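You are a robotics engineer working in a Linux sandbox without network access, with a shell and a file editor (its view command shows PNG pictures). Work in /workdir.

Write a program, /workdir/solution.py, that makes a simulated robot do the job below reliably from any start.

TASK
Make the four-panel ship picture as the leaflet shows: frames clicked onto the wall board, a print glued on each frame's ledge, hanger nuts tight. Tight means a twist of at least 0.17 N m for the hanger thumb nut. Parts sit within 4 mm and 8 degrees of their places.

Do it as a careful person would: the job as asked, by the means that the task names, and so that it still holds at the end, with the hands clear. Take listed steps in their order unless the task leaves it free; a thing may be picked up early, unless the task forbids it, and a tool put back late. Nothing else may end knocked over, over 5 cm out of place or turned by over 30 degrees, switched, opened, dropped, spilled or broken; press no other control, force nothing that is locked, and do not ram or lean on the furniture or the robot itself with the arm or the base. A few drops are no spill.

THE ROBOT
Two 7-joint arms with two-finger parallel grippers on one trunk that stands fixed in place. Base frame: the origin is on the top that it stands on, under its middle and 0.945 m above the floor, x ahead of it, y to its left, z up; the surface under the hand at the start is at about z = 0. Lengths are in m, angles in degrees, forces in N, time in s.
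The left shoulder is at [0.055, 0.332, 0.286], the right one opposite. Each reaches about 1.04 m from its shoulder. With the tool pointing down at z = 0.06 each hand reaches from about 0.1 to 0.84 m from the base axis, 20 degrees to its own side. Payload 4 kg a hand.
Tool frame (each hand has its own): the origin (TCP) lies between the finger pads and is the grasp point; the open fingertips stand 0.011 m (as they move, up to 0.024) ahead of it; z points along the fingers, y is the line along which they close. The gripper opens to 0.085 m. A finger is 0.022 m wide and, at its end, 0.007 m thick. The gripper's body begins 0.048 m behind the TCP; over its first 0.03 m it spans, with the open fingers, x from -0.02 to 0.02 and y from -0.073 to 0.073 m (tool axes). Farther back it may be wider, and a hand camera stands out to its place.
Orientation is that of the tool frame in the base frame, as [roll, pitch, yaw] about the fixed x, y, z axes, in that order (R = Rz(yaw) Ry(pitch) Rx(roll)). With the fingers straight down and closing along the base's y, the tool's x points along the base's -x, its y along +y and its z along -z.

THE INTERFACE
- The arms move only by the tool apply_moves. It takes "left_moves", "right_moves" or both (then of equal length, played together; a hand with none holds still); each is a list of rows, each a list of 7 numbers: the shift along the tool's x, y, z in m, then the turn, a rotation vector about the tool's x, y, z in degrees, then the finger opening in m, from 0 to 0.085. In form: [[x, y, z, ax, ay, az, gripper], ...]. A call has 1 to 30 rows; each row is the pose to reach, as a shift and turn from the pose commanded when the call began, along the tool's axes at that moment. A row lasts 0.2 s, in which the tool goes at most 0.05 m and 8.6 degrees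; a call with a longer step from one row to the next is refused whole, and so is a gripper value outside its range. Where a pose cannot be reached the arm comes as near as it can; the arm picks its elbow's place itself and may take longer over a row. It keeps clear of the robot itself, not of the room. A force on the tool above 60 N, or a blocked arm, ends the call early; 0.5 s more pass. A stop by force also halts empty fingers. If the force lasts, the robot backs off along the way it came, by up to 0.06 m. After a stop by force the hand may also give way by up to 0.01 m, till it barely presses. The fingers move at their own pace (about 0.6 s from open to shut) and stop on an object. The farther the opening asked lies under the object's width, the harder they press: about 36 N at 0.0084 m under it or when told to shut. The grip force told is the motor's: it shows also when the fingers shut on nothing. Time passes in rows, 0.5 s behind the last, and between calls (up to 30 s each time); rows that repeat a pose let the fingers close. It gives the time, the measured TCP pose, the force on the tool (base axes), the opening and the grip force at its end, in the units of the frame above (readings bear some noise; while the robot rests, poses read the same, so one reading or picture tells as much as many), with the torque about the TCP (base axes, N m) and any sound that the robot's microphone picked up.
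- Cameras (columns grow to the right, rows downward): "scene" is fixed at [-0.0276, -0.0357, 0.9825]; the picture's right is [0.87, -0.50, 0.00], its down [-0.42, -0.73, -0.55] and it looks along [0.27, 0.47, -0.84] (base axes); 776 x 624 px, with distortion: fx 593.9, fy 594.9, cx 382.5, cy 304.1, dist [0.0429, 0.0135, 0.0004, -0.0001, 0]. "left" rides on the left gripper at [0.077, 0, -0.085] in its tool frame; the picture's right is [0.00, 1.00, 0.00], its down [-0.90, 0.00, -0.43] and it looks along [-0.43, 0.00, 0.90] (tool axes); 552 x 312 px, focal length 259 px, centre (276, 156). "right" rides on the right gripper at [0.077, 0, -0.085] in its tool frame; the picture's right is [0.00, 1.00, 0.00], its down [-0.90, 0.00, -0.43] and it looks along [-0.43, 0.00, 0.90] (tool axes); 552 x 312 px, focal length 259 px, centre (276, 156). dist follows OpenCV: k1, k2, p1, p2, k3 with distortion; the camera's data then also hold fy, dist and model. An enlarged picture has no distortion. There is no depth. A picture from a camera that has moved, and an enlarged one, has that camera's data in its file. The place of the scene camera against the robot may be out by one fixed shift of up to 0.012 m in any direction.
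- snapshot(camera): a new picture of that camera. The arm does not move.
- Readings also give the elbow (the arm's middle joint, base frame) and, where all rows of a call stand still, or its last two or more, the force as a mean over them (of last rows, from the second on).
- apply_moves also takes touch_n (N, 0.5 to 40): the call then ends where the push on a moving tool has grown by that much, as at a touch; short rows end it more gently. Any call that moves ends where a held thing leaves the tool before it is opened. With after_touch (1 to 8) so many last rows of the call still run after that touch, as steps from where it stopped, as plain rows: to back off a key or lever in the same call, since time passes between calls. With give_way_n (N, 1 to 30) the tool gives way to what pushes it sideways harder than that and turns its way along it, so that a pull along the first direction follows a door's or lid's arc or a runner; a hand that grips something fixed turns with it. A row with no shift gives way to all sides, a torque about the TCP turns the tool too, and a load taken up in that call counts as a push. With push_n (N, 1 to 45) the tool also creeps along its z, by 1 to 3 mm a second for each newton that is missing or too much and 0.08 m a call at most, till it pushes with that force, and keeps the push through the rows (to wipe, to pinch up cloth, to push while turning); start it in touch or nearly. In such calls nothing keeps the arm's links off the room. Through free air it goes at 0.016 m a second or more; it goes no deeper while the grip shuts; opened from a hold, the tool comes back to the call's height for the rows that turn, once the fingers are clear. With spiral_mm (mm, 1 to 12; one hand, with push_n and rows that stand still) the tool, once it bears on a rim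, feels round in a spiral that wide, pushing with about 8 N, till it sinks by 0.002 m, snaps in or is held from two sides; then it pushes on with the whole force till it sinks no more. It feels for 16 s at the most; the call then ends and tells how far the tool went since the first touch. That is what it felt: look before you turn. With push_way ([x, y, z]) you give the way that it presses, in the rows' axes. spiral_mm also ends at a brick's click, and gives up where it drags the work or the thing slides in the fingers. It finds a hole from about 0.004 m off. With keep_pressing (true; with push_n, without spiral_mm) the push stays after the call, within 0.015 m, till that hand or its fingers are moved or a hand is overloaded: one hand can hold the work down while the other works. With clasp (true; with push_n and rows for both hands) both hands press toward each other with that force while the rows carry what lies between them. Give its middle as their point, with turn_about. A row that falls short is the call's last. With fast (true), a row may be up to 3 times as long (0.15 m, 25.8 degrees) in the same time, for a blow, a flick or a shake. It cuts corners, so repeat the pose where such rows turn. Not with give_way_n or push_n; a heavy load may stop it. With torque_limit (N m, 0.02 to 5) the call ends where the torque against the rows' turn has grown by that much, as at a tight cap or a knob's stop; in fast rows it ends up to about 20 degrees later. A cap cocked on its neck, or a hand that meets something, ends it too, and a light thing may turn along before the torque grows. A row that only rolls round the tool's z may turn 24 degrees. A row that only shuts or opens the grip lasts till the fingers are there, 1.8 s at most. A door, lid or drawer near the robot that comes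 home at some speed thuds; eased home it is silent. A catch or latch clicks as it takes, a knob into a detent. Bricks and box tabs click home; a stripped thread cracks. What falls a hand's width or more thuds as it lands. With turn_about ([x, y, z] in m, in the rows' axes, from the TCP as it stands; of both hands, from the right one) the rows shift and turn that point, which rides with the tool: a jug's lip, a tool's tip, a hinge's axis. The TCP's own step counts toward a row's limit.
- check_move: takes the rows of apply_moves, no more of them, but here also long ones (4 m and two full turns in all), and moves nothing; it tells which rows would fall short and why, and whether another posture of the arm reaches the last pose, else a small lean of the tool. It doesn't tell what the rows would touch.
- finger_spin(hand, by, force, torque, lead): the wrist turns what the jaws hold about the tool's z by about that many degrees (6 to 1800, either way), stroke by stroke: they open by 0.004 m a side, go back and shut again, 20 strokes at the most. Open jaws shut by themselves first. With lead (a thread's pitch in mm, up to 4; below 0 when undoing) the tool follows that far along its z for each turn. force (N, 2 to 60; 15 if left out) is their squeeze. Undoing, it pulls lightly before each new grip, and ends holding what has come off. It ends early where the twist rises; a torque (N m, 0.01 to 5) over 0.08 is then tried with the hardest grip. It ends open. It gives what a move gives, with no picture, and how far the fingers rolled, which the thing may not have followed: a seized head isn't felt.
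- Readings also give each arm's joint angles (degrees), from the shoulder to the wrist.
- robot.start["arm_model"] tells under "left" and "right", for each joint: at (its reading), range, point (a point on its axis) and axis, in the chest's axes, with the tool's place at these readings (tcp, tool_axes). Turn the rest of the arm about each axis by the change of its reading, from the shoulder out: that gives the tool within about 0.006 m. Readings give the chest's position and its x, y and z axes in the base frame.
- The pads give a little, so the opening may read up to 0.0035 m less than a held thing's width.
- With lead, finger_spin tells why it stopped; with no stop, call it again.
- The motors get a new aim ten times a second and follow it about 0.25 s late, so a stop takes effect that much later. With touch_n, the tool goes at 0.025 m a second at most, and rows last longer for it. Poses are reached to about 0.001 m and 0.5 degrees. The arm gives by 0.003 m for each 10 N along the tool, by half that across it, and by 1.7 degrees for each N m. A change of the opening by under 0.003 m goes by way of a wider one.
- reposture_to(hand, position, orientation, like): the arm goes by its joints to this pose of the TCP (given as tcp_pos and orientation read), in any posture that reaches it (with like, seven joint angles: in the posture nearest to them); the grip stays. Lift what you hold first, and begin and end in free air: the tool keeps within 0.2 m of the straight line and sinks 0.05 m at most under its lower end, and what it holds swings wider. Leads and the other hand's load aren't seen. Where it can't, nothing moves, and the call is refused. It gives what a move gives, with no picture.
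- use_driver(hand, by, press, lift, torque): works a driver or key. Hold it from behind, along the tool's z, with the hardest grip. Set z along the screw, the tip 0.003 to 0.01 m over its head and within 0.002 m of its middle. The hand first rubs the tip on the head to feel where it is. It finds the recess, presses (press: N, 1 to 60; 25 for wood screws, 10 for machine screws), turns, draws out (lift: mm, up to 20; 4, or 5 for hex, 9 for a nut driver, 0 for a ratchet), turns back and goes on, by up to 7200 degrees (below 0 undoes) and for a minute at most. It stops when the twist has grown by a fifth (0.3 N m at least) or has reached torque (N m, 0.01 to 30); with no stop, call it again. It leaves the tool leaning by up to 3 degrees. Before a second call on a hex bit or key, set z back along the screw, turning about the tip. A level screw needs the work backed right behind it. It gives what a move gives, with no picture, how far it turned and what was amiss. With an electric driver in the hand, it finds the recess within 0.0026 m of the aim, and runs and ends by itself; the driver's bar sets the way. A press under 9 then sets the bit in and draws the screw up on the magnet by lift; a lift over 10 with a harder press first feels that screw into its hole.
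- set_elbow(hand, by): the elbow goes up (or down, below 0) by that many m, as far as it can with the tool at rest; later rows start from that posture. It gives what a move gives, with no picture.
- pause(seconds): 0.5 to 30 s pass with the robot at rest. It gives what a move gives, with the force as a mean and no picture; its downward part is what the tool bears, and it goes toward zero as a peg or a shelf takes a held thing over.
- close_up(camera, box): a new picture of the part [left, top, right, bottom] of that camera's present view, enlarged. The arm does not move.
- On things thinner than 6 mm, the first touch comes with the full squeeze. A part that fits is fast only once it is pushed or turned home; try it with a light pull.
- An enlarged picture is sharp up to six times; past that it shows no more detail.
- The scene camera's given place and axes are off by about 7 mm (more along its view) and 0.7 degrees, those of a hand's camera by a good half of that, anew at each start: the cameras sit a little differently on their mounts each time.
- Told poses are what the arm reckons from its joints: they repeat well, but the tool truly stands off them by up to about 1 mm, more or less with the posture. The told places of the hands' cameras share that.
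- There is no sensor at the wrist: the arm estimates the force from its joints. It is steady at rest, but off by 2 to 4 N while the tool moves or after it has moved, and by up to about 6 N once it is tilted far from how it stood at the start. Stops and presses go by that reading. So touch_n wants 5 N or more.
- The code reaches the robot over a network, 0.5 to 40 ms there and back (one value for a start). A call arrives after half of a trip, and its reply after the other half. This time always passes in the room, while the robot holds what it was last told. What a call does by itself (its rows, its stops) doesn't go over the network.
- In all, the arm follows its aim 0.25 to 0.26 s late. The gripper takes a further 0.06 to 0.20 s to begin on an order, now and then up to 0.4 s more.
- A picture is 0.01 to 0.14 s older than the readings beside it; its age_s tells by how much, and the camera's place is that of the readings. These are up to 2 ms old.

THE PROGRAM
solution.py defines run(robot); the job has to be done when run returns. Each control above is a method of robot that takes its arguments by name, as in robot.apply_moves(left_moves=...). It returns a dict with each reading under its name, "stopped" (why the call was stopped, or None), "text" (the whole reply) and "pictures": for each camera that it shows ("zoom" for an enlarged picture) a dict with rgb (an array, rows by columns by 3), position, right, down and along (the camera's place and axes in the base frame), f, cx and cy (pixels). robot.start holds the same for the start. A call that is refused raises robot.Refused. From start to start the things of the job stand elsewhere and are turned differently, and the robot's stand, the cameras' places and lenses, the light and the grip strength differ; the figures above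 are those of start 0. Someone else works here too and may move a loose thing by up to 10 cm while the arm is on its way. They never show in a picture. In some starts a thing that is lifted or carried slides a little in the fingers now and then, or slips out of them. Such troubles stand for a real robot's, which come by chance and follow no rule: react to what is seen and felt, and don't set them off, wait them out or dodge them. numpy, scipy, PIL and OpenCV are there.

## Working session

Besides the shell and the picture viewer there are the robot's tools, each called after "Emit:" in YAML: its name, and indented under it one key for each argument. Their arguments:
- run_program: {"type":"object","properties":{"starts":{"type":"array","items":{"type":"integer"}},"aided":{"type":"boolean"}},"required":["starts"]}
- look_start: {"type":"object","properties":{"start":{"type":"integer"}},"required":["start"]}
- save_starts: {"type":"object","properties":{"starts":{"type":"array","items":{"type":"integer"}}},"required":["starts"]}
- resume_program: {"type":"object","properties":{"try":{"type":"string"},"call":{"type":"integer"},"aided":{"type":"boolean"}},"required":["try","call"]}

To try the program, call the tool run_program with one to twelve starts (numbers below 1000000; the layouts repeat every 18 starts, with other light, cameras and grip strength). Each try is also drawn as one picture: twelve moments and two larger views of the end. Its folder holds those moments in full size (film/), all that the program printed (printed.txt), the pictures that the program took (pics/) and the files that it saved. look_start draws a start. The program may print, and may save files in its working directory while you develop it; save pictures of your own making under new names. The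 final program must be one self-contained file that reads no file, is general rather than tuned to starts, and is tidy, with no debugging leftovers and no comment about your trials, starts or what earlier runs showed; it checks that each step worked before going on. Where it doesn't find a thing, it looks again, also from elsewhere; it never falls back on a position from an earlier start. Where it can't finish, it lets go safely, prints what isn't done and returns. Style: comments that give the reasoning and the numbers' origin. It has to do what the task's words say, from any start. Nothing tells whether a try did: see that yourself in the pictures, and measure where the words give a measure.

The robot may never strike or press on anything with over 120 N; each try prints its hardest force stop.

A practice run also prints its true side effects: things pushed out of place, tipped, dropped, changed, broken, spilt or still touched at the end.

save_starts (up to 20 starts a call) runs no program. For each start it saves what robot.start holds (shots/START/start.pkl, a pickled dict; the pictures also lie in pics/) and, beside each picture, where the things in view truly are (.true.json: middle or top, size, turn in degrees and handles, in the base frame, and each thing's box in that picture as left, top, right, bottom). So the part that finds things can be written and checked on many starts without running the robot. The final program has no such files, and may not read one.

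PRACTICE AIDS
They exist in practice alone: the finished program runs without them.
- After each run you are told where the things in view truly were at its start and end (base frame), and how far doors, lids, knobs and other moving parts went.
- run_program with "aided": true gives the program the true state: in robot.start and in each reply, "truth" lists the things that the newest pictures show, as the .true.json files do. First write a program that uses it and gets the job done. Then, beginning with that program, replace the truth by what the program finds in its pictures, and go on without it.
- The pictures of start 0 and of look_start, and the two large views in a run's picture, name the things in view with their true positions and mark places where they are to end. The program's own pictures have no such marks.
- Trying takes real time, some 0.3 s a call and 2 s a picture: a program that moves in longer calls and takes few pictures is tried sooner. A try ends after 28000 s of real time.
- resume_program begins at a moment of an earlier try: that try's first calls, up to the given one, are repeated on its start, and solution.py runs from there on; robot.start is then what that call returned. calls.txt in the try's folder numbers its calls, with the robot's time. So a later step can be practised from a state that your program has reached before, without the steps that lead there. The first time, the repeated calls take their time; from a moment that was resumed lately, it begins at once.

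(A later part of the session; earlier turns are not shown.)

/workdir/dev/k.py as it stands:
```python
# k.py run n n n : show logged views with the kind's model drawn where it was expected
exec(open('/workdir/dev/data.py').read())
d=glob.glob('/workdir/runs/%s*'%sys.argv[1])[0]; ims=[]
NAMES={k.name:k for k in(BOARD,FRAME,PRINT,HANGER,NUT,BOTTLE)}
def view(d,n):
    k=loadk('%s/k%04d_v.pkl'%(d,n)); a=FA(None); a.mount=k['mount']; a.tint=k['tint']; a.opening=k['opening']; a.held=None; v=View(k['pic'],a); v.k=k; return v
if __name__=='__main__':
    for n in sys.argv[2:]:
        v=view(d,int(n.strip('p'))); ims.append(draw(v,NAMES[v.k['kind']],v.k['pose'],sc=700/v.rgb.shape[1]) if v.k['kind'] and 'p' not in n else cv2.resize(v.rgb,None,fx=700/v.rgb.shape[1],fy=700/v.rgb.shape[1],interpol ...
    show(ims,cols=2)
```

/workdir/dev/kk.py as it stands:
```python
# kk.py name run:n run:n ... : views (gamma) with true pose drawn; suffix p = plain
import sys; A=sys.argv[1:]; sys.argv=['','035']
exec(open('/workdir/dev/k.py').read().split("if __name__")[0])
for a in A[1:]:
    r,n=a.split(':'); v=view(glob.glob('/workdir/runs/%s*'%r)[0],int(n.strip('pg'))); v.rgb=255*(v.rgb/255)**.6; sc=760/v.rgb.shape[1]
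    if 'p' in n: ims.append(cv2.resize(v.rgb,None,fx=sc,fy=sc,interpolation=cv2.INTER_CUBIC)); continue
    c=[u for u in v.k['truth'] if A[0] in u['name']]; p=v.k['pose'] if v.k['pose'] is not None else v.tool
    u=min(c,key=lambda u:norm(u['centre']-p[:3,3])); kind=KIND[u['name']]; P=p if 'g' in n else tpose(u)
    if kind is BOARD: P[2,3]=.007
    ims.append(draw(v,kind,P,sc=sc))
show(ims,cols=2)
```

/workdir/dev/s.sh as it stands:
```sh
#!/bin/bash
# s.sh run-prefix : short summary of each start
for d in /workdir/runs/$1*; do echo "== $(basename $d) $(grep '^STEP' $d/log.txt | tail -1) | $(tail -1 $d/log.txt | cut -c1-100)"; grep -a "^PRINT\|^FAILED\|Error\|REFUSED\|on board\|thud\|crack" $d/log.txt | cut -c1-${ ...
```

Emit:
run_program:
  starts: [0,72,153,156,158,161,162,163,169,172]
  aided: true

```text
start 0: the program ran to its end; ended at 1018 s after 537 calls; force stops 0; side effects: none; picture: runs/039_start0/film.png
truly, at the start (base frame, m): wall board middle [0.318, 0.5, 0.015], turned -90.0 degrees; rock print middle [0.482, 0.13, 0.021], turned -92.0 degrees; bow print middle [0.318, 0.135, 0.021], turned -92.0 degrees; stern print middle [0.479, 0.04, 0.021], turned -92.0 degrees; wave print middle [0.315, 0.045, 0.021], turned -92.0 degrees; brass wall hanger middle [0.133, 0.565, 0.002], turned 54.0 degrees; brass wall hanger middle [0.171, 0.74, 0.002], turned -70.0 degrees; small box frame middle [0.228, 0.851, 0.011], turned -123.0 degrees; small box frame middle [0.379, 0.996, 0.011], turned -2.0 degrees; small box frame middle [0.495, 0.797, 0.011], turned -86.0 degrees; small box frame middle [0.505, 0.951, 0.011], turned 4.0 degrees; hanger thumb nut middle [0.134, 0.235, 0.007], turned -34.0 degrees; hanger thumb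 nut middle [0.186, 0.298, 0.007], turned 174.0 degrees; print rest middle [0.398, 0.087, 0.009], turned -92.0 degrees; small glue bottle middle [0.381, 0.228, 0.063], turned -95.0 degrees; fourth turn button middle [0.336, -0.137, 0.026], turned to 0.0 degrees (shut 0.0, open 110.0)
truly, at the end (base frame, m): wall board middle [0.32, 0.503, 0.015], turned -90.0 degrees; rock print middle [0.301, 0.635, 0.034], turned -90.0 degrees; bow print middle [0.301, 0.548, 0.034], turned -89.0 degrees; stern print middle [0.301, 0.457, 0.034], turned -89.0 degrees; wave print middle [0.302, 0.369, 0.034], turned -90.0 degrees; brass wall hanger middle [0.133, 0.565, 0.002], turned 54.0 degrees; brass wall hanger middle [0.171, 0.74, 0.002], turned -70.0 degrees; small box frame middle [0.301, 0.636, 0.025], turned -90.0 degrees; small box frame middle [0.303, 0.369, 0.025], turned 90.0 degrees; small box frame middle [0.302, 0.547, 0.025], turned -90.0 degrees; small box frame middle [0.303, 0.458, 0.025], turned 91.0 degrees; hanger thumb nut middle [0.134, 0.235, 0.007], turned -34.0 degrees; hanger thumb nut middle [0.186, 0.298, 0.007], turned 174.0 degrees; hanger rest middle [0.32, 0.732, 0.005], turned 0.0 degrees
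truly, parts that move: fourth turn button turns from 0 (shut) to 110 (open) degrees: 0 at the start, 0 to 0 on the way, 0 at the end; second turn button turns from 0 (shut) to 110 (open) degrees: 0 at the start, 0 to 0 on the way, 0 at the end; sixth turn button turns from 0 (shut) to 110 (open) degrees: 0 at the start, 0 to 0 on the way, 0 at the end; fifth turn button turns from 0 (shut) to 110 (open) degrees: 0 at the start, 0 to 0 on the way, 0 at the end

start 72: the program ran to its end; ended at 1083 s after 478 calls; force stops 0; side effects: none; picture: runs/039_start72/film.png
truly, at the start (base frame, m): wall board middle [0.318, 0.5, 0.015], turned -90.0 degrees; rock print middle [0.482, 0.13, 0.021], turned -92.0 degrees; bow print middle [0.318, 0.135, 0.021], turned -92.0 degrees; stern print middle [0.479, 0.04, 0.021], turned -92.0 degrees; wave print middle [0.315, 0.045, 0.021], turned -92.0 degrees; brass wall hanger middle [0.133, 0.565, 0.002], turned 54.0 degrees; brass wall hanger middle [0.171, 0.74, 0.002], turned -70.0 degrees; small box frame middle [0.228, 0.851, 0.011], turned -123.0 degrees; small box frame middle [0.379, 0.996, 0.011], turned -2.0 degrees; small box frame middle [0.495, 0.797, 0.011], turned -86.0 degrees; small box frame middle [0.505, 0.951, 0.011], turned 4.0 degrees; hanger thumb nut middle [0.186, 0.298, 0.007], turned 174.0 degrees; ship picture leaflet middle [0.533, 0.455, 0.133], turned -90.0 degrees; print rest middle [0.398, 0.087, 0.009], turned -92.0 degrees; small glue bottle middle [0.381, 0.228, 0.063], turned -95.0 degrees; fourth turn button middle [0.336, -0.137, 0.026], turned to 0.0 degrees (shut 0.0, open 110.0)
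truly, at the end (base frame, m): wall board middle [0.319, 0.5, 0.015], turned -90.0 degrees; rock print middle [0.482, 0.13, 0.021], turned -92.0 degrees; bow print middle [0.318, 0.135, 0.021], turned -92.0 degrees; stern print middle [0.479, 0.04, 0.021], turned -92.0 degrees; wave print middle [0.315, 0.045, 0.021], turned -92.0 degrees; brass wall hanger middle [0.413, 0.38, 0.016], turned -90.0 degrees; brass wall hanger middle [0.413, 0.62, 0.016], turned -90.0 degrees; small box frame middle [0.228, 0.851, 0.011], turned -123.0 degrees; small box frame middle [0.379, 0.996, 0.011], turned -2.0 degrees; small box frame middle [0.495, 0.797, 0.011], turned -86.0 degrees; small box frame middle [0.505, 0.951, 0.011], turned 4.0 degrees; hanger thumb nut middle [0.409, 0.38, 0.025], turned -35.0 degrees; hanger thumb nut middle [0.409, 0.62, 0.025], turned 85.0 degrees; hanger rest middle [0.32, 0.732, 0.005], turned 0.0 degrees
truly, parts that move: fourth turn button turns from 0 (shut) to 110 (open) degrees: 0 at the start, 0 to 0 on the way, 0 at the end; second turn button turns from 0 (shut) to 110 (open) degrees: 0 at the start, 0 to 0 on the way, 0 at the end; first turn button turns from 0 (shut) to 110 (open) degrees: 0 at the start, 0 to 0 on the way, 0 at the end; sixth turn button turns from 0 (shut) to 110 (open) degrees: 0 at the start, 0 to 0 on the way, 0 at the end; third turn button turns from 0 (shut) to 110 (open) degrees: 0 at the start, 0 to 0 on the way, 0 at the end; fifth turn button turns from 0 (shut) to 110 (open) degrees: 0 at the start, 0 to 0 on the way, 0 at the end

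start 153: the program ran to its end; ended at 1627 s after 832 calls; force stops 0; side effects: none; picture: runs/039_start153/film.png
truly, at the start (base frame, m): wall board middle [0.323, 0.512, 0.015], turned -89.0 degrees; rock print middle [0.445, 0.135, 0.021], turned -97.0 degrees; bow print middle [0.282, 0.154, 0.021], turned -97.0 degrees; stern print middle [0.435, 0.046, 0.021], turned -97.0 degrees; wave print middle [0.272, 0.065, 0.021], turned -97.0 degrees; brass wall hanger middle [0.161, 0.573, 0.002], turned 50.0 degrees; brass wall hanger middle [0.352, 0.737, 0.012], turned 80.0 degrees; small box frame middle [0.267, 0.864, 0.011], turned -81.0 degrees; small box frame middle [0.234, 1.014, 0.011], turned 54.0 degrees; small box frame middle [0.469, 0.812, 0.011], turned -94.0 degrees; small box frame middle [0.451, 0.965, 0.011], turned -163.0 degrees; hanger thumb nut middle [0.189, 0.362, 0.007], turned 3.0 degrees; hanger thumb nut middle [0.238, 0.259, 0.007], turned -108.0 degrees; print rest middle [0.359, 0.1, 0.009], turned -97.0 degrees; fifth turn button middle [0.415, -0.137, 0.026], turned to 0.0 degrees (shut 0.0, open 110.0); fourth turn button middle [0.336, -0.137, 0.026], turned to 0.0 degrees (shut 0.0, open 110.0)
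truly, at the end (base frame, m): wall board middle [0.324, 0.508, 0.015], turned -89.0 degrees; rock print middle [0.305, 0.641, 0.034], turned -89.0 degrees; bow print middle [0.306, 0.553, 0.034], turned -89.0 degrees; stern print middle [0.307, 0.463, 0.034], turned -90.0 degrees; wave print middle [0.308, 0.375, 0.034], turned -89.0 degrees; brass wall hanger middle [0.42, 0.389, 0.016], turned -89.0 degrees; brass wall hanger middle [0.417, 0.631, 0.016], turned -88.0 degrees; small box frame middle [0.304, 0.641, 0.025], turned -89.0 degrees; small box frame middle [0.308, 0.375, 0.025], turned 91.0 degrees; small box frame middle [0.305, 0.552, 0.025], turned -89.0 degrees; small box frame middle [0.307, 0.463, 0.025], turned -89.0 degrees; hanger thumb nut middle [0.412, 0.63, 0.025], turned 125.0 degrees; hanger thumb nut middle [0.416, 0.39, 0.025], turned -87.0 degrees; hanger rest middle [0.345, 0.732, 0.005], turned 2.0 degrees
truly, parts that move: fifth turn button turns from 0 (shut) to 110 (open) degrees: 0 at the start, 0 to 0 on the way, 0 at the end; fourth turn button turns from 0 (shut) to 110 (open) degrees: 0 at the start, 0 to 0 on the way, 0 at the end; second turn button turns from 0 (shut) to 110 (open) degrees: 0 at the start, 0 to 0 on the way, 0 at the end; first turn button turns from 0 (shut) to 110 (open) degrees: 0 at the start, 0 to 0 on the way, 0 at the end; sixth turn button turns from 0 (shut) to 110 (open) degrees: 0 at the start, 0 to 0 on the way, 0 at the end; third turn button turns from 0 (shut) to 110 (open) degrees: 0 at the start, 0 to 0 on the way, 0 at the end

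start 156: the program ran to its end; ended at 1582 s after 834 calls; force stops 0; side effects: none; picture: runs/039_start156/film.png
truly, at the start (base frame, m): wall board middle [0.213, -0.089, 0.015], turned -85.0 degrees; rock print middle [0.453, -0.419, 0.021], turned -90.0 degrees; bow print middle [0.289, -0.42, 0.021], turned -90.0 degrees; stern print middle [0.453, -0.509, 0.021], turned -90.0 degrees; wave print middle [0.289, -0.51, 0.021], turned -90.0 degrees; brass wall hanger middle [0.289, 0.282, 0.002], turned 90.0 degrees; brass wall hanger middle [0.336, 0.135, 0.012], turned -92.0 degrees; small box frame middle [0.123, 0.172, 0.011], turned -99.0 degrees; small box frame middle [0.207, 0.36, 0.011], turned -80.0 degrees; small box frame middle [0.43, 0.215, 0.011], turned -83.0 degrees; small box frame middle [0.492, 0.357, 0.011], turned -1.0 degrees; hanger thumb nut middle [0.052, -0.252, 0.007], turned -155.0 degrees; hanger thumb nut middle [0.472, -0.599, 0.007], turned 156.0 degrees; ship picture leaflet middle [0.533, -0.113, 0.133], turned -87.0 degrees; small glue bottle middle [0.368, -0.218, 0.063], turned -82.0 degrees; hanger rest middle [0.293, 0.137, 0.005], turned -2.0 degrees
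truly, at the end (base frame, m): wall board middle [0.212, -0.091, 0.015], turned -85.0 degrees; rock print middle [0.183, 0.041, 0.034], turned -85.0 degrees; bow print middle [0.19, -0.046, 0.034], turned -85.0 degrees; stern print middle [0.198, -0.136, 0.034], turned -84.0 degrees; wave print middle [0.206, -0.225, 0.034], turned -85.0 degrees; brass wall hanger middle [0.315, -0.202, 0.016], turned -85.0 degrees; brass wall hanger middle [0.294, 0.037, 0.016], turned -85.0 degrees; small box frame middle [0.182, 0.041, 0.025], turned 95.0 degrees; small box frame middle [0.197, -0.137, 0.025], turned -85.0 degrees; small box frame middle [0.19, -0.048, 0.025], turned -85.0 degrees; small box frame middle [0.205, -0.225, 0.025], turned -85.0 degrees; hanger thumb nut middle [0.291, 0.037, 0.025], turned 4.0 degrees; hanger thumb nut middle [0.312, -0.202, 0.025], turned -147.0 degrees; print rest middle [0.371, -0.464, 0.009], turned -90.0 degrees; long walnut moulding middle [0.365, -0.739, 0.011], turned 0.0 degrees
truly, parts that move: fourth turn button turns from 0 (shut) to 110 (open) degrees: 0 at the start, 0 to 0 on the way, 0 at the end; fifth turn button turns from 0 (shut) to 110 (open) degrees: 0 at the start, 0 to 0 on the way, 0 at the end; third turn button turns from 0 (shut) to 110 (open) degrees: 0 at the start, 0 to 0 on the way, 0 at the end; sixth turn button turns from 0 (shut) to 110 (open) degrees: 0 at the start, 0 to 0 on the way, 0 at the end

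start 158: the program ran to its end; ended at 962 s after 522 calls; force stops 0; side effects: none; picture: runs/039_start158/film.png
truly, at the start (base frame, m): wall board middle [0.324, 0.198, 0.015], turned -91.0 degrees; rock print middle [0.416, -0.173, 0.021], turned -86.0 degrees; bow print middle [0.252, -0.184, 0.021], turned -86.0 degrees; stern print middle [0.422, -0.262, 0.021], turned -86.0 degrees; wave print middle [0.258, -0.274, 0.021], turned -86.0 degrees; brass wall hanger middle [0.151, 0.414, 0.002], turned -6.0 degrees; brass wall hanger middle [0.318, 0.441, 0.012], turned -91.0 degrees; small box frame middle [0.28, 0.517, 0.011], turned -88.0 degrees; small box frame middle [0.224, 0.682, 0.011], turned -52.0 degrees; small box frame middle [0.472, 0.537, 0.011], turned -90.0 degrees; small box frame middle [0.414, 0.703, 0.011], turned -21.0 degrees; hanger thumb nut middle [0.203, -0.034, 0.007], turned 120.0 degrees; hanger thumb nut middle [0.093, 0.1, 0.007], turned -35.0 degrees; small glue bottle middle [0.418, -0.06, 0.063], turned -85.0 degrees; ship picture leaflet middle [0.541, 0.207, 0.133], turned -90.0 degrees; hanger rest middle [0.275, 0.442, 0.005], turned -1.0 degrees
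truly, at the end (base frame, m): wall board middle [0.324, 0.198, 0.015], turned -91.0 degrees; rock print middle [0.312, 0.332, 0.036], turned -91.0 degrees; bow print middle [0.252, -0.184, 0.021], turned -86.0 degrees; stern print middle [0.422, -0.262, 0.021], turned -86.0 degrees; wave print middle [0.258, -0.274, 0.021], turned -86.0 degrees; brass wall hanger middle [0.151, 0.414, 0.002], turned -6.0 degrees; brass wall hanger middle [0.318, 0.441, 0.012], turned -91.0 degrees; small box frame middle [0.308, 0.332, 0.025], turned -91.0 degrees; small box frame middle [0.305, 0.154, 0.025], turned -91.0 degrees; small box frame middle [0.307, 0.243, 0.025], turned -91.0 degrees; small box frame middle [0.304, 0.065, 0.025], turned -91.0 degrees; hanger thumb nut middle [0.203, -0.034, 0.007], turned 120.0 degrees; hanger thumb nut middle [0.093, 0.1, 0.007], turned -35.0 degrees; first turn button middle [0.335, -0.623, 0.026], turned to 0.0 degrees (shut 0.0, open 110.0); sixth turn button middle [0.375, -0.561, 0.026], turned to 0.0 degrees (shut 0.0, open 110.0); hanger rest middle [0.275, 0.442, 0.005], turned -1.0 degrees
truly, parts that move: fourth turn button turns from 0 (shut) to 110 (open) degrees: 0 at the start, 0 to 0 on the way, 0 at the end; fifth turn button turns from 0 (shut) to 110 (open) degrees: 0 at the start, 0 to 0 on the way, 0 at the end; third turn button turns from 0 (shut) to 110 (open) degrees: 0 at the start, 0 to 0 on the way, 0 at the end; first turn button turns from 0 (shut) to 110 (open) degrees: 0 at the start, 0 to 0 on the way, 0 at the end; sixth turn button turns from 0 (shut) to 110 (open) degrees: 0 at the start, 0 to 0 on the way, 0 at the end

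start 161: the program ran to its end; ended at 969 s after 516 calls; force stops 0; side effects: none; picture: runs/039_start161/film.png
truly, at the start (base frame, m): wall board middle [0.318, 0.5, 0.015], turned -90.0 degrees; rock print middle [0.482, 0.117, 0.021], turned -107.0 degrees; bow print middle [0.325, 0.164, 0.021], turned -107.0 degrees; stern print middle [0.456, 0.031, 0.021], turned -107.0 degrees; wave print middle [0.299, 0.078, 0.021], turned -107.0 degrees; brass wall hanger middle [0.188, 0.738, 0.002], turned -72.0 degrees; brass wall hanger middle [0.145, 0.636, 0.002], turned -163.0 degrees; small box frame middle [0.262, 0.818, 0.011], turned -90.0 degrees; small box frame middle [0.282, 0.978, 0.011], turned 139.0 degrees; small box frame middle [0.431, 0.818, 0.011], turned -92.0 degrees; small box frame middle [0.499, 0.995, 0.011], turned 134.0 degrees; hanger thumb nut middle [0.133, 0.51, 0.007], turned 102.0 degrees; hanger thumb nut middle [0.18, 0.537, 0.007], turned 136.0 degrees; print rest middle [0.391, 0.098, 0.009], turned -107.0 degrees; fifth turn button middle [0.415, -0.137, 0.026], turned to 0.0 degrees (shut 0.0, open 110.0); fourth turn button middle [0.336, -0.137, 0.026], turned to 0.0 degrees (shut 0.0, open 110.0)
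truly, at the end (base frame, m): wall board middle [0.319, 0.501, 0.015], turned -90.0 degrees; rock print middle [0.301, 0.635, 0.034], turned -90.0 degrees; bow print middle [0.295, 0.545, 0.036], turned -90.0 degrees; stern print middle [0.456, 0.031, 0.021], turned -107.0 degrees; wave print middle [0.299, 0.078, 0.021], turned -107.0 degrees; brass wall hanger middle [0.188, 0.738, 0.002], turned -72.0 degrees; brass wall hanger middle [0.145, 0.636, 0.002], turned -163.0 degrees; small box frame middle [0.3, 0.634, 0.025], turned -90.0 degrees; small box frame middle [0.301, 0.456, 0.025], turned -90.0 degrees; small box frame middle [0.301, 0.545, 0.025], turned -90.0 degrees; small box frame middle [0.301, 0.367, 0.025], turned -90.0 degrees; hanger thumb nut middle [0.133, 0.51, 0.007], turned 102.0 degrees; hanger thumb nut middle [0.18, 0.537, 0.007], turned 136.0 degrees; hanger rest middle [0.32, 0.732, 0.005], turned 0.0 degrees
truly, parts that move: fifth turn button turns from 0 (shut) to 110 (open) degrees: 0 at the start, 0 to 0 on the way, 0 at the end; fourth turn button turns from 0 (shut) to 110 (open) degrees: 0 at the start, 0 to 0 on the way, 0 at the end; second turn button turns from 0 (shut) to 110 (open) degrees: 0 at the start, 0 to 0 on the way, 0 at the end; first turn button turns from 0 (shut) to 110 (open) degrees: 0 at the start, 0 to 0 on the way, 0 at the end; sixth turn button turns from 0 (shut) to 110 (open) degrees: 0 at the start, 0 to 0 on the way, 0 at the end; third turn button turns from 0 (shut) to 110 (open) degrees: 0 at the start, 0 to 0 on the way, 0 at the end

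start 162: the program ran to its end; ended at 1445 s after 742 calls; force stops 0; side effects: none; picture: runs/039_start162/film.png
truly, at the start (base frame, m): wall board middle [0.318, 0.5, 0.015], turned -90.0 degrees; rock print middle [0.482, 0.13, 0.021], turned -92.0 degrees; bow print middle [0.318, 0.135, 0.021], turned -92.0 degrees; stern print middle [0.479, 0.04, 0.021], turned -92.0 degrees; wave print middle [0.315, 0.045, 0.021], turned -92.0 degrees; brass wall hanger middle [0.132, 0.565, 0.002], turned 54.0 degrees; brass wall hanger middle [0.17, 0.741, 0.002], turned -70.0 degrees; small box frame middle [0.228, 0.851, 0.011], turned -123.0 degrees; small box frame middle [0.378, 0.996, 0.011], turned -2.0 degrees; small box frame middle [0.495, 0.797, 0.011], turned -86.0 degrees; small box frame middle [0.504, 0.951, 0.011], turned 4.0 degrees; hanger thumb nut middle [0.134, 0.235, 0.007], turned -34.0 degrees; hanger thumb nut middle [0.186, 0.298, 0.007], turned 174.0 degrees; print rest middle [0.398, 0.087, 0.009], turned -92.0 degrees; small glue bottle middle [0.381, 0.228, 0.063], turned -95.0 degrees; fifth turn button middle [0.415, -0.137, 0.026], turned to 0.0 degrees (shut 0.0, open 110.0)
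truly, at the end (base frame, m): wall board middle [0.318, 0.502, 0.015], turned -90.0 degrees; rock print middle [0.3, 0.635, 0.034], turned -89.0 degrees; bow print middle [0.3, 0.546, 0.034], turned -90.0 degrees; stern print middle [0.3, 0.457, 0.034], turned -90.0 degrees; wave print middle [0.301, 0.368, 0.034], turned -90.0 degrees; brass wall hanger middle [0.413, 0.382, 0.016], turned -90.0 degrees; brass wall hanger middle [0.412, 0.622, 0.016], turned -90.0 degrees; small box frame middle [0.299, 0.635, 0.025], turned -89.0 degrees; small box frame middle [0.3, 0.368, 0.025], turned 90.0 degrees; small box frame middle [0.3, 0.546, 0.025], turned -90.0 degrees; small box frame middle [0.3, 0.457, 0.025], turned 90.0 degrees; hanger thumb nut middle [0.408, 0.382, 0.025], turned -155.0 degrees; hanger thumb nut middle [0.407, 0.622, 0.025], turned -65.0 degrees; hanger rest middle [0.32, 0.732, 0.005], turned 0.0 degrees
truly, parts that move: fifth turn button turns from 0 (shut) to 110 (open) degrees: 0 at the start, 0 to 0 on the way, 0 at the end; sixth turn button turns from 0 (shut) to 110 (open) degrees: 0 at the start, 0 to 0 on the way, 0 at the end; fourth turn button turns from 0 (shut) to 110 (open) degrees: 0 at the start, 0 to 0 on the way, 0 at the end; third turn button turns from 0 (shut) to 110 (open) degrees: 0 at the start, 0 to 0 on the way, 0 at the end

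start 163: the program ran to its end; ended at 838 s after 460 calls; force stops 0; side effects: none; picture: runs/039_start163/film.png
truly, at the start (base frame, m): wall board middle [0.309, 0.459, 0.015], turned -89.0 degrees; rock print middle [0.395, 0.125, 0.021], turned -93.0 degrees; bow print middle [0.231, 0.134, 0.021], turned -93.0 degrees; stern print middle [0.39, 0.035, 0.021], turned -93.0 degrees; wave print middle [0.226, 0.044, 0.021], turned -93.0 degrees; brass wall hanger middle [0.068, 0.732, 0.002], turned 105.0 degrees; brass wall hanger middle [0.347, 0.691, 0.012], turned 125.0 degrees; small box frame middle [0.28, 0.767, 0.011], turned -88.0 degrees; small box frame middle [0.182, 0.932, 0.011], turned -27.0 degrees; small box frame middle [0.494, 0.778, 0.011], turned -88.0 degrees; small box frame middle [0.497, 0.914, 0.011], turned -100.0 degrees; hanger thumb nut middle [0.239, 0.216, 0.007], turned -174.0 degrees; hanger thumb nut middle [0.136, 0.243, 0.007], turned -21.0 degrees; ship picture leaflet middle [0.534, 0.44, 0.133], turned -92.0 degrees; hanger rest middle [0.32, 0.682, 0.005], turned 0.0 degrees; print rest middle [0.31, 0.084, 0.009], turned -93.0 degrees
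truly, at the end (base frame, m): wall board middle [0.309, 0.459, 0.015], turned -89.0 degrees; rock print middle [0.285, 0.591, 0.036], turned -88.0 degrees; bow print middle [0.231, 0.134, 0.021], turned -93.0 degrees; stern print middle [0.39, 0.035, 0.021], turned -93.0 degrees; wave print middle [0.226, 0.044, 0.021], turned -93.0 degrees; brass wall hanger middle [0.068, 0.732, 0.002], turned 105.0 degrees; brass wall hanger middle [0.347, 0.691, 0.012], turned 125.0 degrees; small box frame middle [0.289, 0.592, 0.025], turned -89.0 degrees; small box frame middle [0.292, 0.414, 0.025], turned 91.0 degrees; small box frame middle [0.291, 0.503, 0.025], turned 91.0 degrees; small box frame middle [0.294, 0.325, 0.025], turned 91.0 degrees; hanger thumb nut middle [0.239, 0.216, 0.007], turned -174.0 degrees; hanger thumb nut middle [0.136, 0.243, 0.007], turned -21.0 degrees; hanger rest middle [0.32, 0.682, 0.005], turned 0.0 degrees; first turn button middle [0.336, -0.373, 0.026], turned to 0.0 degrees (shut 0.0, open 110.0)
truly, parts that move: second turn button turns from 0 (shut) to 110 (open) degrees: 0 at the start, 0 to 0 on the way, 0 at the end; first turn button turns from 0 (shut) to 110 (open) degrees: 0 at the start, 0 to 0 on the way, 0 at the end; sixth turn button turns from 0 (shut) to 110 (open) degrees: 0 at the start, 0 to 0 on the way, 0 at the end; fourth turn button turns from 0 (shut) to 110 (open) degrees: 0 at the start, 0 to 0 on the way, 0 at the end; fifth turn button turns from 0 (shut) to 110 (open) degrees: 0 at the start, 0 to 0 on the way, 0 at the end; third turn button turns from 0 (shut) to 110 (open) degrees: 0 at the start, 0 to 0 on the way, 0 at the end

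start 169: the program ran to its end; ended at 1591 s after 797 calls; force stops 0; side effects: none; picture: runs/039_start169/film.png
truly, at the start (base frame, m): wall board middle [0.298, 0.486, 0.015], turned 89.0 degrees; rock print middle [0.481, 0.169, 0.021], turned -90.0 degrees; bow print middle [0.317, 0.17, 0.021], turned -90.0 degrees; stern print middle [0.481, 0.079, 0.021], turned -90.0 degrees; wave print middle [0.317, 0.08, 0.021], turned -90.0 degrees; brass wall hanger middle [0.161, 0.737, 0.002], turned -17.0 degrees; brass wall hanger middle [0.133, 0.614, 0.002], turned -26.0 degrees; small box frame middle [0.28, 0.817, 0.011], turned -88.0 degrees; small box frame middle [0.102, 0.915, 0.011], turned -111.0 degrees; small box frame middle [0.47, 0.848, 0.011], turned -82.0 degrees; small box frame middle [0.442, 1.011, 0.011], turned -125.0 degrees; hanger thumb nut middle [0.281, 0.249, 0.007], turned -11.0 degrees; hanger thumb nut middle [0.169, 0.121, 0.007], turned 16.0 degrees; print rest middle [0.399, 0.124, 0.009], turned -90.0 degrees; small glue bottle middle [0.343, 0.247, 0.063], turned -99.0 degrees; fourth turn button middle [0.336, -0.137, 0.026], turned to 0.0 degrees (shut 0.0, open 110.0)
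truly, at the end (base frame, m): wall board middle [0.299, 0.484, 0.015], turned 89.0 degrees; rock print middle [0.314, 0.35, 0.034], turned 89.0 degrees; bow print middle [0.317, 0.439, 0.034], turned 89.0 degrees; stern print middle [0.317, 0.528, 0.034], turned 89.0 degrees; wave print middle [0.319, 0.617, 0.034], turned 89.0 degrees; brass wall hanger middle [0.207, 0.605, 0.016], turned 90.0 degrees; brass wall hanger middle [0.204, 0.365, 0.016], turned 89.0 degrees; small box frame middle [0.315, 0.35, 0.025], turned -91.0 degrees; small box frame middle [0.317, 0.528, 0.025], turned -91.0 degrees; small box frame middle [0.316, 0.439, 0.025], turned 89.0 degrees; small box frame middle [0.319, 0.617, 0.025], turned -91.0 degrees; hanger thumb nut middle [0.207, 0.365, 0.025], turned 80.0 degrees; hanger thumb nut middle [0.211, 0.605, 0.025], turned 80.0 degrees; hanger rest middle [0.32, 0.732, 0.005], turned 0.0 degrees
truly, parts that move: fourth turn button turns from 0 (shut) to 110 (open) degrees: 0 at the start, 0 to 0 on the way, 0 at the end; fifth turn button turns from 0 (shut) to 110 (open) degrees: 0 at the start, 0 to 0 on the way, 0 at the end; third turn button turns from 0 (shut) to 110 (open) degrees: 0 at the start, 0 to 0 on the way, 0 at the end; sixth turn button turns from 0 (shut) to 110 (open) degrees: 0 at the start, 0 to 0 on the way, 0 at the end; second turn button turns from 0 (shut) to 110 (open) degrees: 0 at the start, 0 to 0 on the way, 0 at the end; first turn button turns from 0 (shut) to 110 (open) degrees: 0 at the start, 0 to 0 on the way, 0 at the end

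start 172: the program ran to its end; ended at 1666 s after 859 calls; force stops 0; side effects: none; picture: runs/039_start172/film.png
truly, at the start (base frame, m): wall board middle [0.315, 0.436, 0.015], turned -89.0 degrees; rock print middle [0.425, 0.13, 0.021], turned -88.0 degrees; bow print middle [0.261, 0.126, 0.021], turned -88.0 degrees; stern print middle [0.427, 0.04, 0.021], turned -88.0 degrees; wave print middle [0.263, 0.036, 0.021], turned -88.0 degrees; brass wall hanger middle [0.079, 0.658, 0.002], turned -86.0 degrees; brass wall hanger middle [0.36, 0.679, 0.012], turned 27.0 degrees; small box frame middle [0.224, 0.753, 0.011], turned -90.0 degrees; small box frame middle [0.266, 0.9, 0.011], turned -106.0 degrees; small box frame middle [0.402, 0.786, 0.011], turned -90.0 degrees; small box frame middle [0.451, 0.951, 0.011], turned 79.0 degrees; hanger thumb nut middle [0.143, 0.408, 0.007], turned -8.0 degrees; hanger thumb nut middle [0.43, -0.085, 0.007], turned 77.0 degrees; print rest middle [0.344, 0.083, 0.009], turned -88.0 degrees; small glue bottle middle [0.37, 0.21, 0.063], turned -100.0 degrees; fifth turn button middle [0.415, -0.187, 0.026], turned to 0.0 degrees (shut 0.0, open 110.0)
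truly, at the end (base frame, m): wall board middle [0.316, 0.436, 0.015], turned -89.0 degrees; rock print middle [0.297, 0.568, 0.034], turned -90.0 degrees; bow print middle [0.298, 0.481, 0.034], turned -90.0 degrees; stern print middle [0.298, 0.391, 0.034], turned -90.0 degrees; wave print middle [0.3, 0.303, 0.034], turned -90.0 degrees; brass wall hanger middle [0.412, 0.317, 0.016], turned -89.0 degrees; brass wall hanger middle [0.409, 0.557, 0.016], turned -89.0 degrees; small box frame middle [0.297, 0.569, 0.025], turned -89.0 degrees; small box frame middle [0.298, 0.391, 0.025], turned -89.0 degrees; small box frame middle [0.297, 0.48, 0.025], turned -89.0 degrees; small box frame middle [0.299, 0.302, 0.025], turned -89.0 degrees; hanger thumb nut middle [0.405, 0.557, 0.025], turned -117.0 degrees; hanger thumb nut middle [0.407, 0.317, 0.025], turned 95.0 degrees; hanger rest middle [0.297, 0.67, 0.005], turned 13.0 degrees; first turn button middle [0.336, -0.373, 0.026], turned to 0.0 degrees (shut 0.0, open 110.0)
truly, parts that move: fifth turn button turns from 0 (shut) to 110 (open) degrees: 0 at the start, 0 to 0 on the way, 0 at the end; second turn button turns from 0 (shut) to 110 (open) degrees: 0 at the start, 0 to 0 on the way, 0 at the end; sixth turn button turns from 0 (shut) to 110 (open) degrees: 0 at the start, 0 to 0 on the way, 0 at the end; fourth turn button turns from 0 (shut) to 110 (open) degrees: 0 at the start, 0 to 0 on the way, 0 at the end; third turn button turns from 0 (shut) to 110 (open) degrees: 0 at the start, 0 to 0 on the way, 0 at the end; first turn button turns from 0 (shut) to 110 (open) degrees: 0 at the start, 0 to 0 on the way, 0 at the end
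```

```bash
cd /workdir; dev/s.sh 039 130 | awk '!s[$0]++ || /^==/' | grep -v "on board"; grep -a "board_by_mark frame" runs/039*/log.txt | sed 's/runs.039_start//; s/.log.txt: *~board_by_mark//' | cut -c1-140
```

```text
== 039_start0 STEP 21 leave the glue in its place call 526 t 1003 | END 22 22
  #243 l t=489 apply_ 1r[-0.0, 0.0, 0.0, -0.0, 0.0, -0.0, 70.0]  p=[341.2, 292.4, 113.5] f=[-2.0, 0.8, 0.8] w=69.8 gf=0.0 tz=0.14 
   REFUSED reposture_to it found no way there; nothing moved
PRINT press the rock print: the rock print lay 2.9 mm high
PRINT press the bow print: the bow print lay 2.9 mm high
PRINT press the stern print: the stern print lay 4.3 mm high
PRINT press the wave print: the wave print lay 4.4 mm high
== 039_start153 STEP 21 leave the glue in its place call 827 t 1621 | END 22 22
PRINT put on hanger 1: the left arm was stopped: stopped (left hand): the held thing left the tool; the commanded pose is now the 
PRINT put on hanger 1: the fingers met something by the hanger
== 039_start156 STEP 21 leave the glue in its place call 828 t 1571 | END 22 22
== 039_start158 STEP 8 press the rock print call 317 t 0 | END 8 22
PRINT click on frame 1: the frame is not where it was
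PRINT press the rock print: the rock print lay 3.0 mm high
PRINT press the rock print: the rock print lay 3.1 mm high
FAILED
== 039_start161 STEP 10 press the bow print call 352 t 0 | END 10 22
PRINT click on frame 2: the frame is not where it was
PRINT press the bow print: the bow print lay 3.5 mm high
PRINT press the bow print: the bow print lay 4.0 mm high
PRINT press the bow print: the bow print lay 4.3 mm high
PRINT press the bow print: the bow print lay 4.2 mm high
== 039_start162 STEP 21 leave the glue in its place call 738 t 1438 | END 22 22
== 039_start163 STEP 8 press the rock print call 296 t 0 | END 8 22
PRINT press the rock print: the rock print lay 4.1 mm high
PRINT press the rock print: the rock print lay 4.2 mm high
PRINT press the rock print: the rock print lay 4.0 mm high
== 039_start169 STEP 21 leave the glue in its place call 791 t 1584 | END 22 22
== 039_start172 STEP 21 leave the glue in its place call 853 t 1655 | END 22 22
PRINT glue the ledges: the nozzle missed the ledge
PRINT put on nut 2: the nut is not where it was
== 039_start72 STEP 21 leave the glue in its place call 474 t 1070 | END 22 22
PRINT put on nut 1: the nut had to be turned over
PRINT put on nut 2: the nut had to be turned over
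0 frame n=456 share=0.81/0.56 d=[-0.5, 0.9, 0.0] r=[0.0, 0.0, 0.0] | vs truth [-0.1, -0.9, 0.0] yaw 0.4 tilt 0/0
0 frame n=456 share=0.81/0.57 d=[-0.7, -0.4, 0.0] r=[0.0, 0.0, 0.1] | vs truth [-0.7, -0.9, 0.0] yaw 0.5 tilt 0/0
0 frame n=456 share=0.81/0.51 d=[-1.1, 0.1, 0.0] r=[0.0, 0.0, 0.3] | vs truth [-1.3, -0.4, 0.0] yaw -0.3 tilt 0/0
0 frame n=456 share=0.72/0.47 d=[-0.0, -0.1, 0.0] r=[0.0, 0.0, 0.1] | vs truth [-0.0, 0.1, 0.0] yaw 0.5 tilt 0/0
153 frame n=438 share=0.91/0.68 d=[-2.3, 2.3, 0.0] r=[0.0, 0.0, -0.3] | vs truth [1.3, 0.3, 0.0] yaw -0.7 tilt 0/0
153 frame n=456 share=0.90/0.68 d=[-0.6, 0.1, 0.0] r=[0.0, 0.0, -0.1] | vs truth [1.1, 0.2, 0.0] yaw -0.6 tilt 0/0
153 frame n=456 share=0.87/0.64 d=[-1.1, -0.6, 0.0] r=[0.0, 0.0, -0.2] | vs truth [1.2, 0.1, 0.0] yaw -0.0 tilt 0/0
153 frame n=456 share=0.87/0.68 d=[0.3, 1.2, 0.0] r=[0.0, 0.0, 0.2] | vs truth [1.2, 0.0, 0.0] yaw -0.1 tilt 0/0
156 frame n=456 share=0.81/0.60 d=[-0.1, 0.8, 0.0] r=[0.0, 0.0, -0.1] | vs truth [-1.2, -1.1, 0.0] yaw 0.1 tilt 0/0
156 frame n=456 share=0.85/0.63 d=[-0.2, 1.5, 0.0] r=[0.0, 0.0, -0.0] | vs truth [-1.2, -0.4, 0.0] yaw 0.1 tilt 0/0
156 frame n=456 share=0.78/0.58 d=[-0.8, 0.7, 0.0] r=[0.0, 0.0, -0.0] | vs truth [-1.4, -1.2, 0.0] yaw 0.3 tilt 0/0
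156 frame n=464 share=0.94/0.64 d=[-0.3, 0.3, 0.0] r=[0.0, 0.0, 0.2] | vs truth [-1.3, -1.1, 0.0] yaw 0.4 tilt 0/0
158 frame n=456 share=0.82/0.50 d=[-0.2, 5.4, 0.0] r=[0.0, 0.0, -0.4] | vs truth [4.6, -0.7, 0.0] yaw -0.2 tilt 0/0
161 frame n=456 share=0.84/0.61 d=[-2.1, -3.1, 0.0] r=[0.0, 0.0, 0.6] | vs truth [-0.3, 1.7, 0.0] yaw 0.2 tilt 0/0
161 frame n=456 share=0.76/0.49 d=[-1.2, -5.7, 0.0] r=[0.0, 0.0, 0.4] | vs truth [-6.2, 1.5, 0.0] yaw 0.4 tilt 0/0
162 frame n=438 share=0.89/0.63 d=[1.8, 0.8, 0.0] r=[0.0, 0.0, 0.7] | vs truth [-0.2, -0.2, 0.0] yaw -0.4 tilt 0/0
162 frame n=456 share=0.85/0.60 d=[0.0, -0.7, 0.0] r=[0.0, 0.0, -0.2] | vs truth [-0.2, -0.1, 0.0] yaw 0.1 tilt 0/0
162 frame n=456 share=0.86/0.63 d=[-0.4, -1.3, 0.0] r=[0.0, 0.0, -0.5] | vs truth [-0.0, 0.2, 0.0] yaw -0.1 tilt 0/0
162 frame n=456 share=0.88/0.63 d=[0.2, -0.3, 0.0] r=[0.0, 0.0, 0.1] | vs truth [-0.1, -0.1, 0.0] yaw 0.1 tilt 0/0
163 frame n=456 share=0.75/0.53 d=[2.2, -4.8, 0.0] r=[0.0, 0.0, -0.0] | vs truth [-4.9, -1.3, 0.0] yaw 0.1 tilt 0/0
169 frame n=435 share=0.73/0.51 d=[0.7, -3.2, 0.0] r=[0.0, 0.0, 0.7] | vs truth [-1.0, -0.8, 0.0] yaw 0.0 tilt 0/0
169 frame n=412 share=0.90/0.61 d=[-0.7, 0.3, 0.0] r=[0.0, 0.0, 0.1] | vs truth [1.0, -0.9, 0.0] yaw 0.2 tilt 0/0
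169 frame n=446 share=0.86/0.60 d=[0.8, 0.6, 0.0] r=[0.0, 0.0, -0.3] | vs truth [-0.3, -0.9, 0.0] yaw -0.0 tilt 0/0
169 frame n=438 share=0.73/0.48 d=[1.0, 4.3, 0.0] r=[0.0, 0.0, 0.3] | vs truth [-3.8, -0.9, 0.0] yaw 0.5 tilt 0/0
172 frame n=456 share=0.81/0.54 d=[0.5, 1.7, 0.0] r=[0.0, 0.0, 0.0] | vs truth [1.3, -1.1, 0.0] yaw -0.3 tilt 0/0
172 frame n=456 share=0.82/0.52 d=[-0.6, 0.4, 0.0] r=[0.0, 0.0, 0.2] | vs truth [0.9, -1.2, 0.0] yaw -0.2 tilt 0/0
172 frame n=456 share=0.77/0.50 d=[-1.2, 0.1, 0.0] r=[0.0, 0.0, 0.0] | vs truth [0.6, -1.2, 0.0] yaw -0.2 tilt 0/0
172 frame n=456 share=0.81/0.56 d=[-0.9, -1.4, 0.0] r=[0.0, 0.0, -0.5] | vs truth [0.7, -1.1, 0.0] yaw -0.3 tilt 0/0
```

```bash
cd /workdir; for s in 158 161 163 169; do grep -a -B1 "board_by_mark frame" runs/039_start$s/log.txt | grep -a "^  #" | tail -1; done; n(){ grep -a -B1 "board_by_mark frame" runs/039_start$1/log.txt | grep -a "^  #" | tail -1 | sed 's/  #\([0-9]*\).*/\1/'; }; OMP_NUM_THREADS=1 python3 dev/kk.py frame 039_start158:$(n 158) 039_start158:$(n 158)p 039_start161:$(n 161) 039_start161:$(n 161)p 039_start163:$(n 163) 039_start163:$(n 163)p
```

```text
  #297 close_up right
  #332 close_up left
  #274 close_up left
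  #393 close_up left
```

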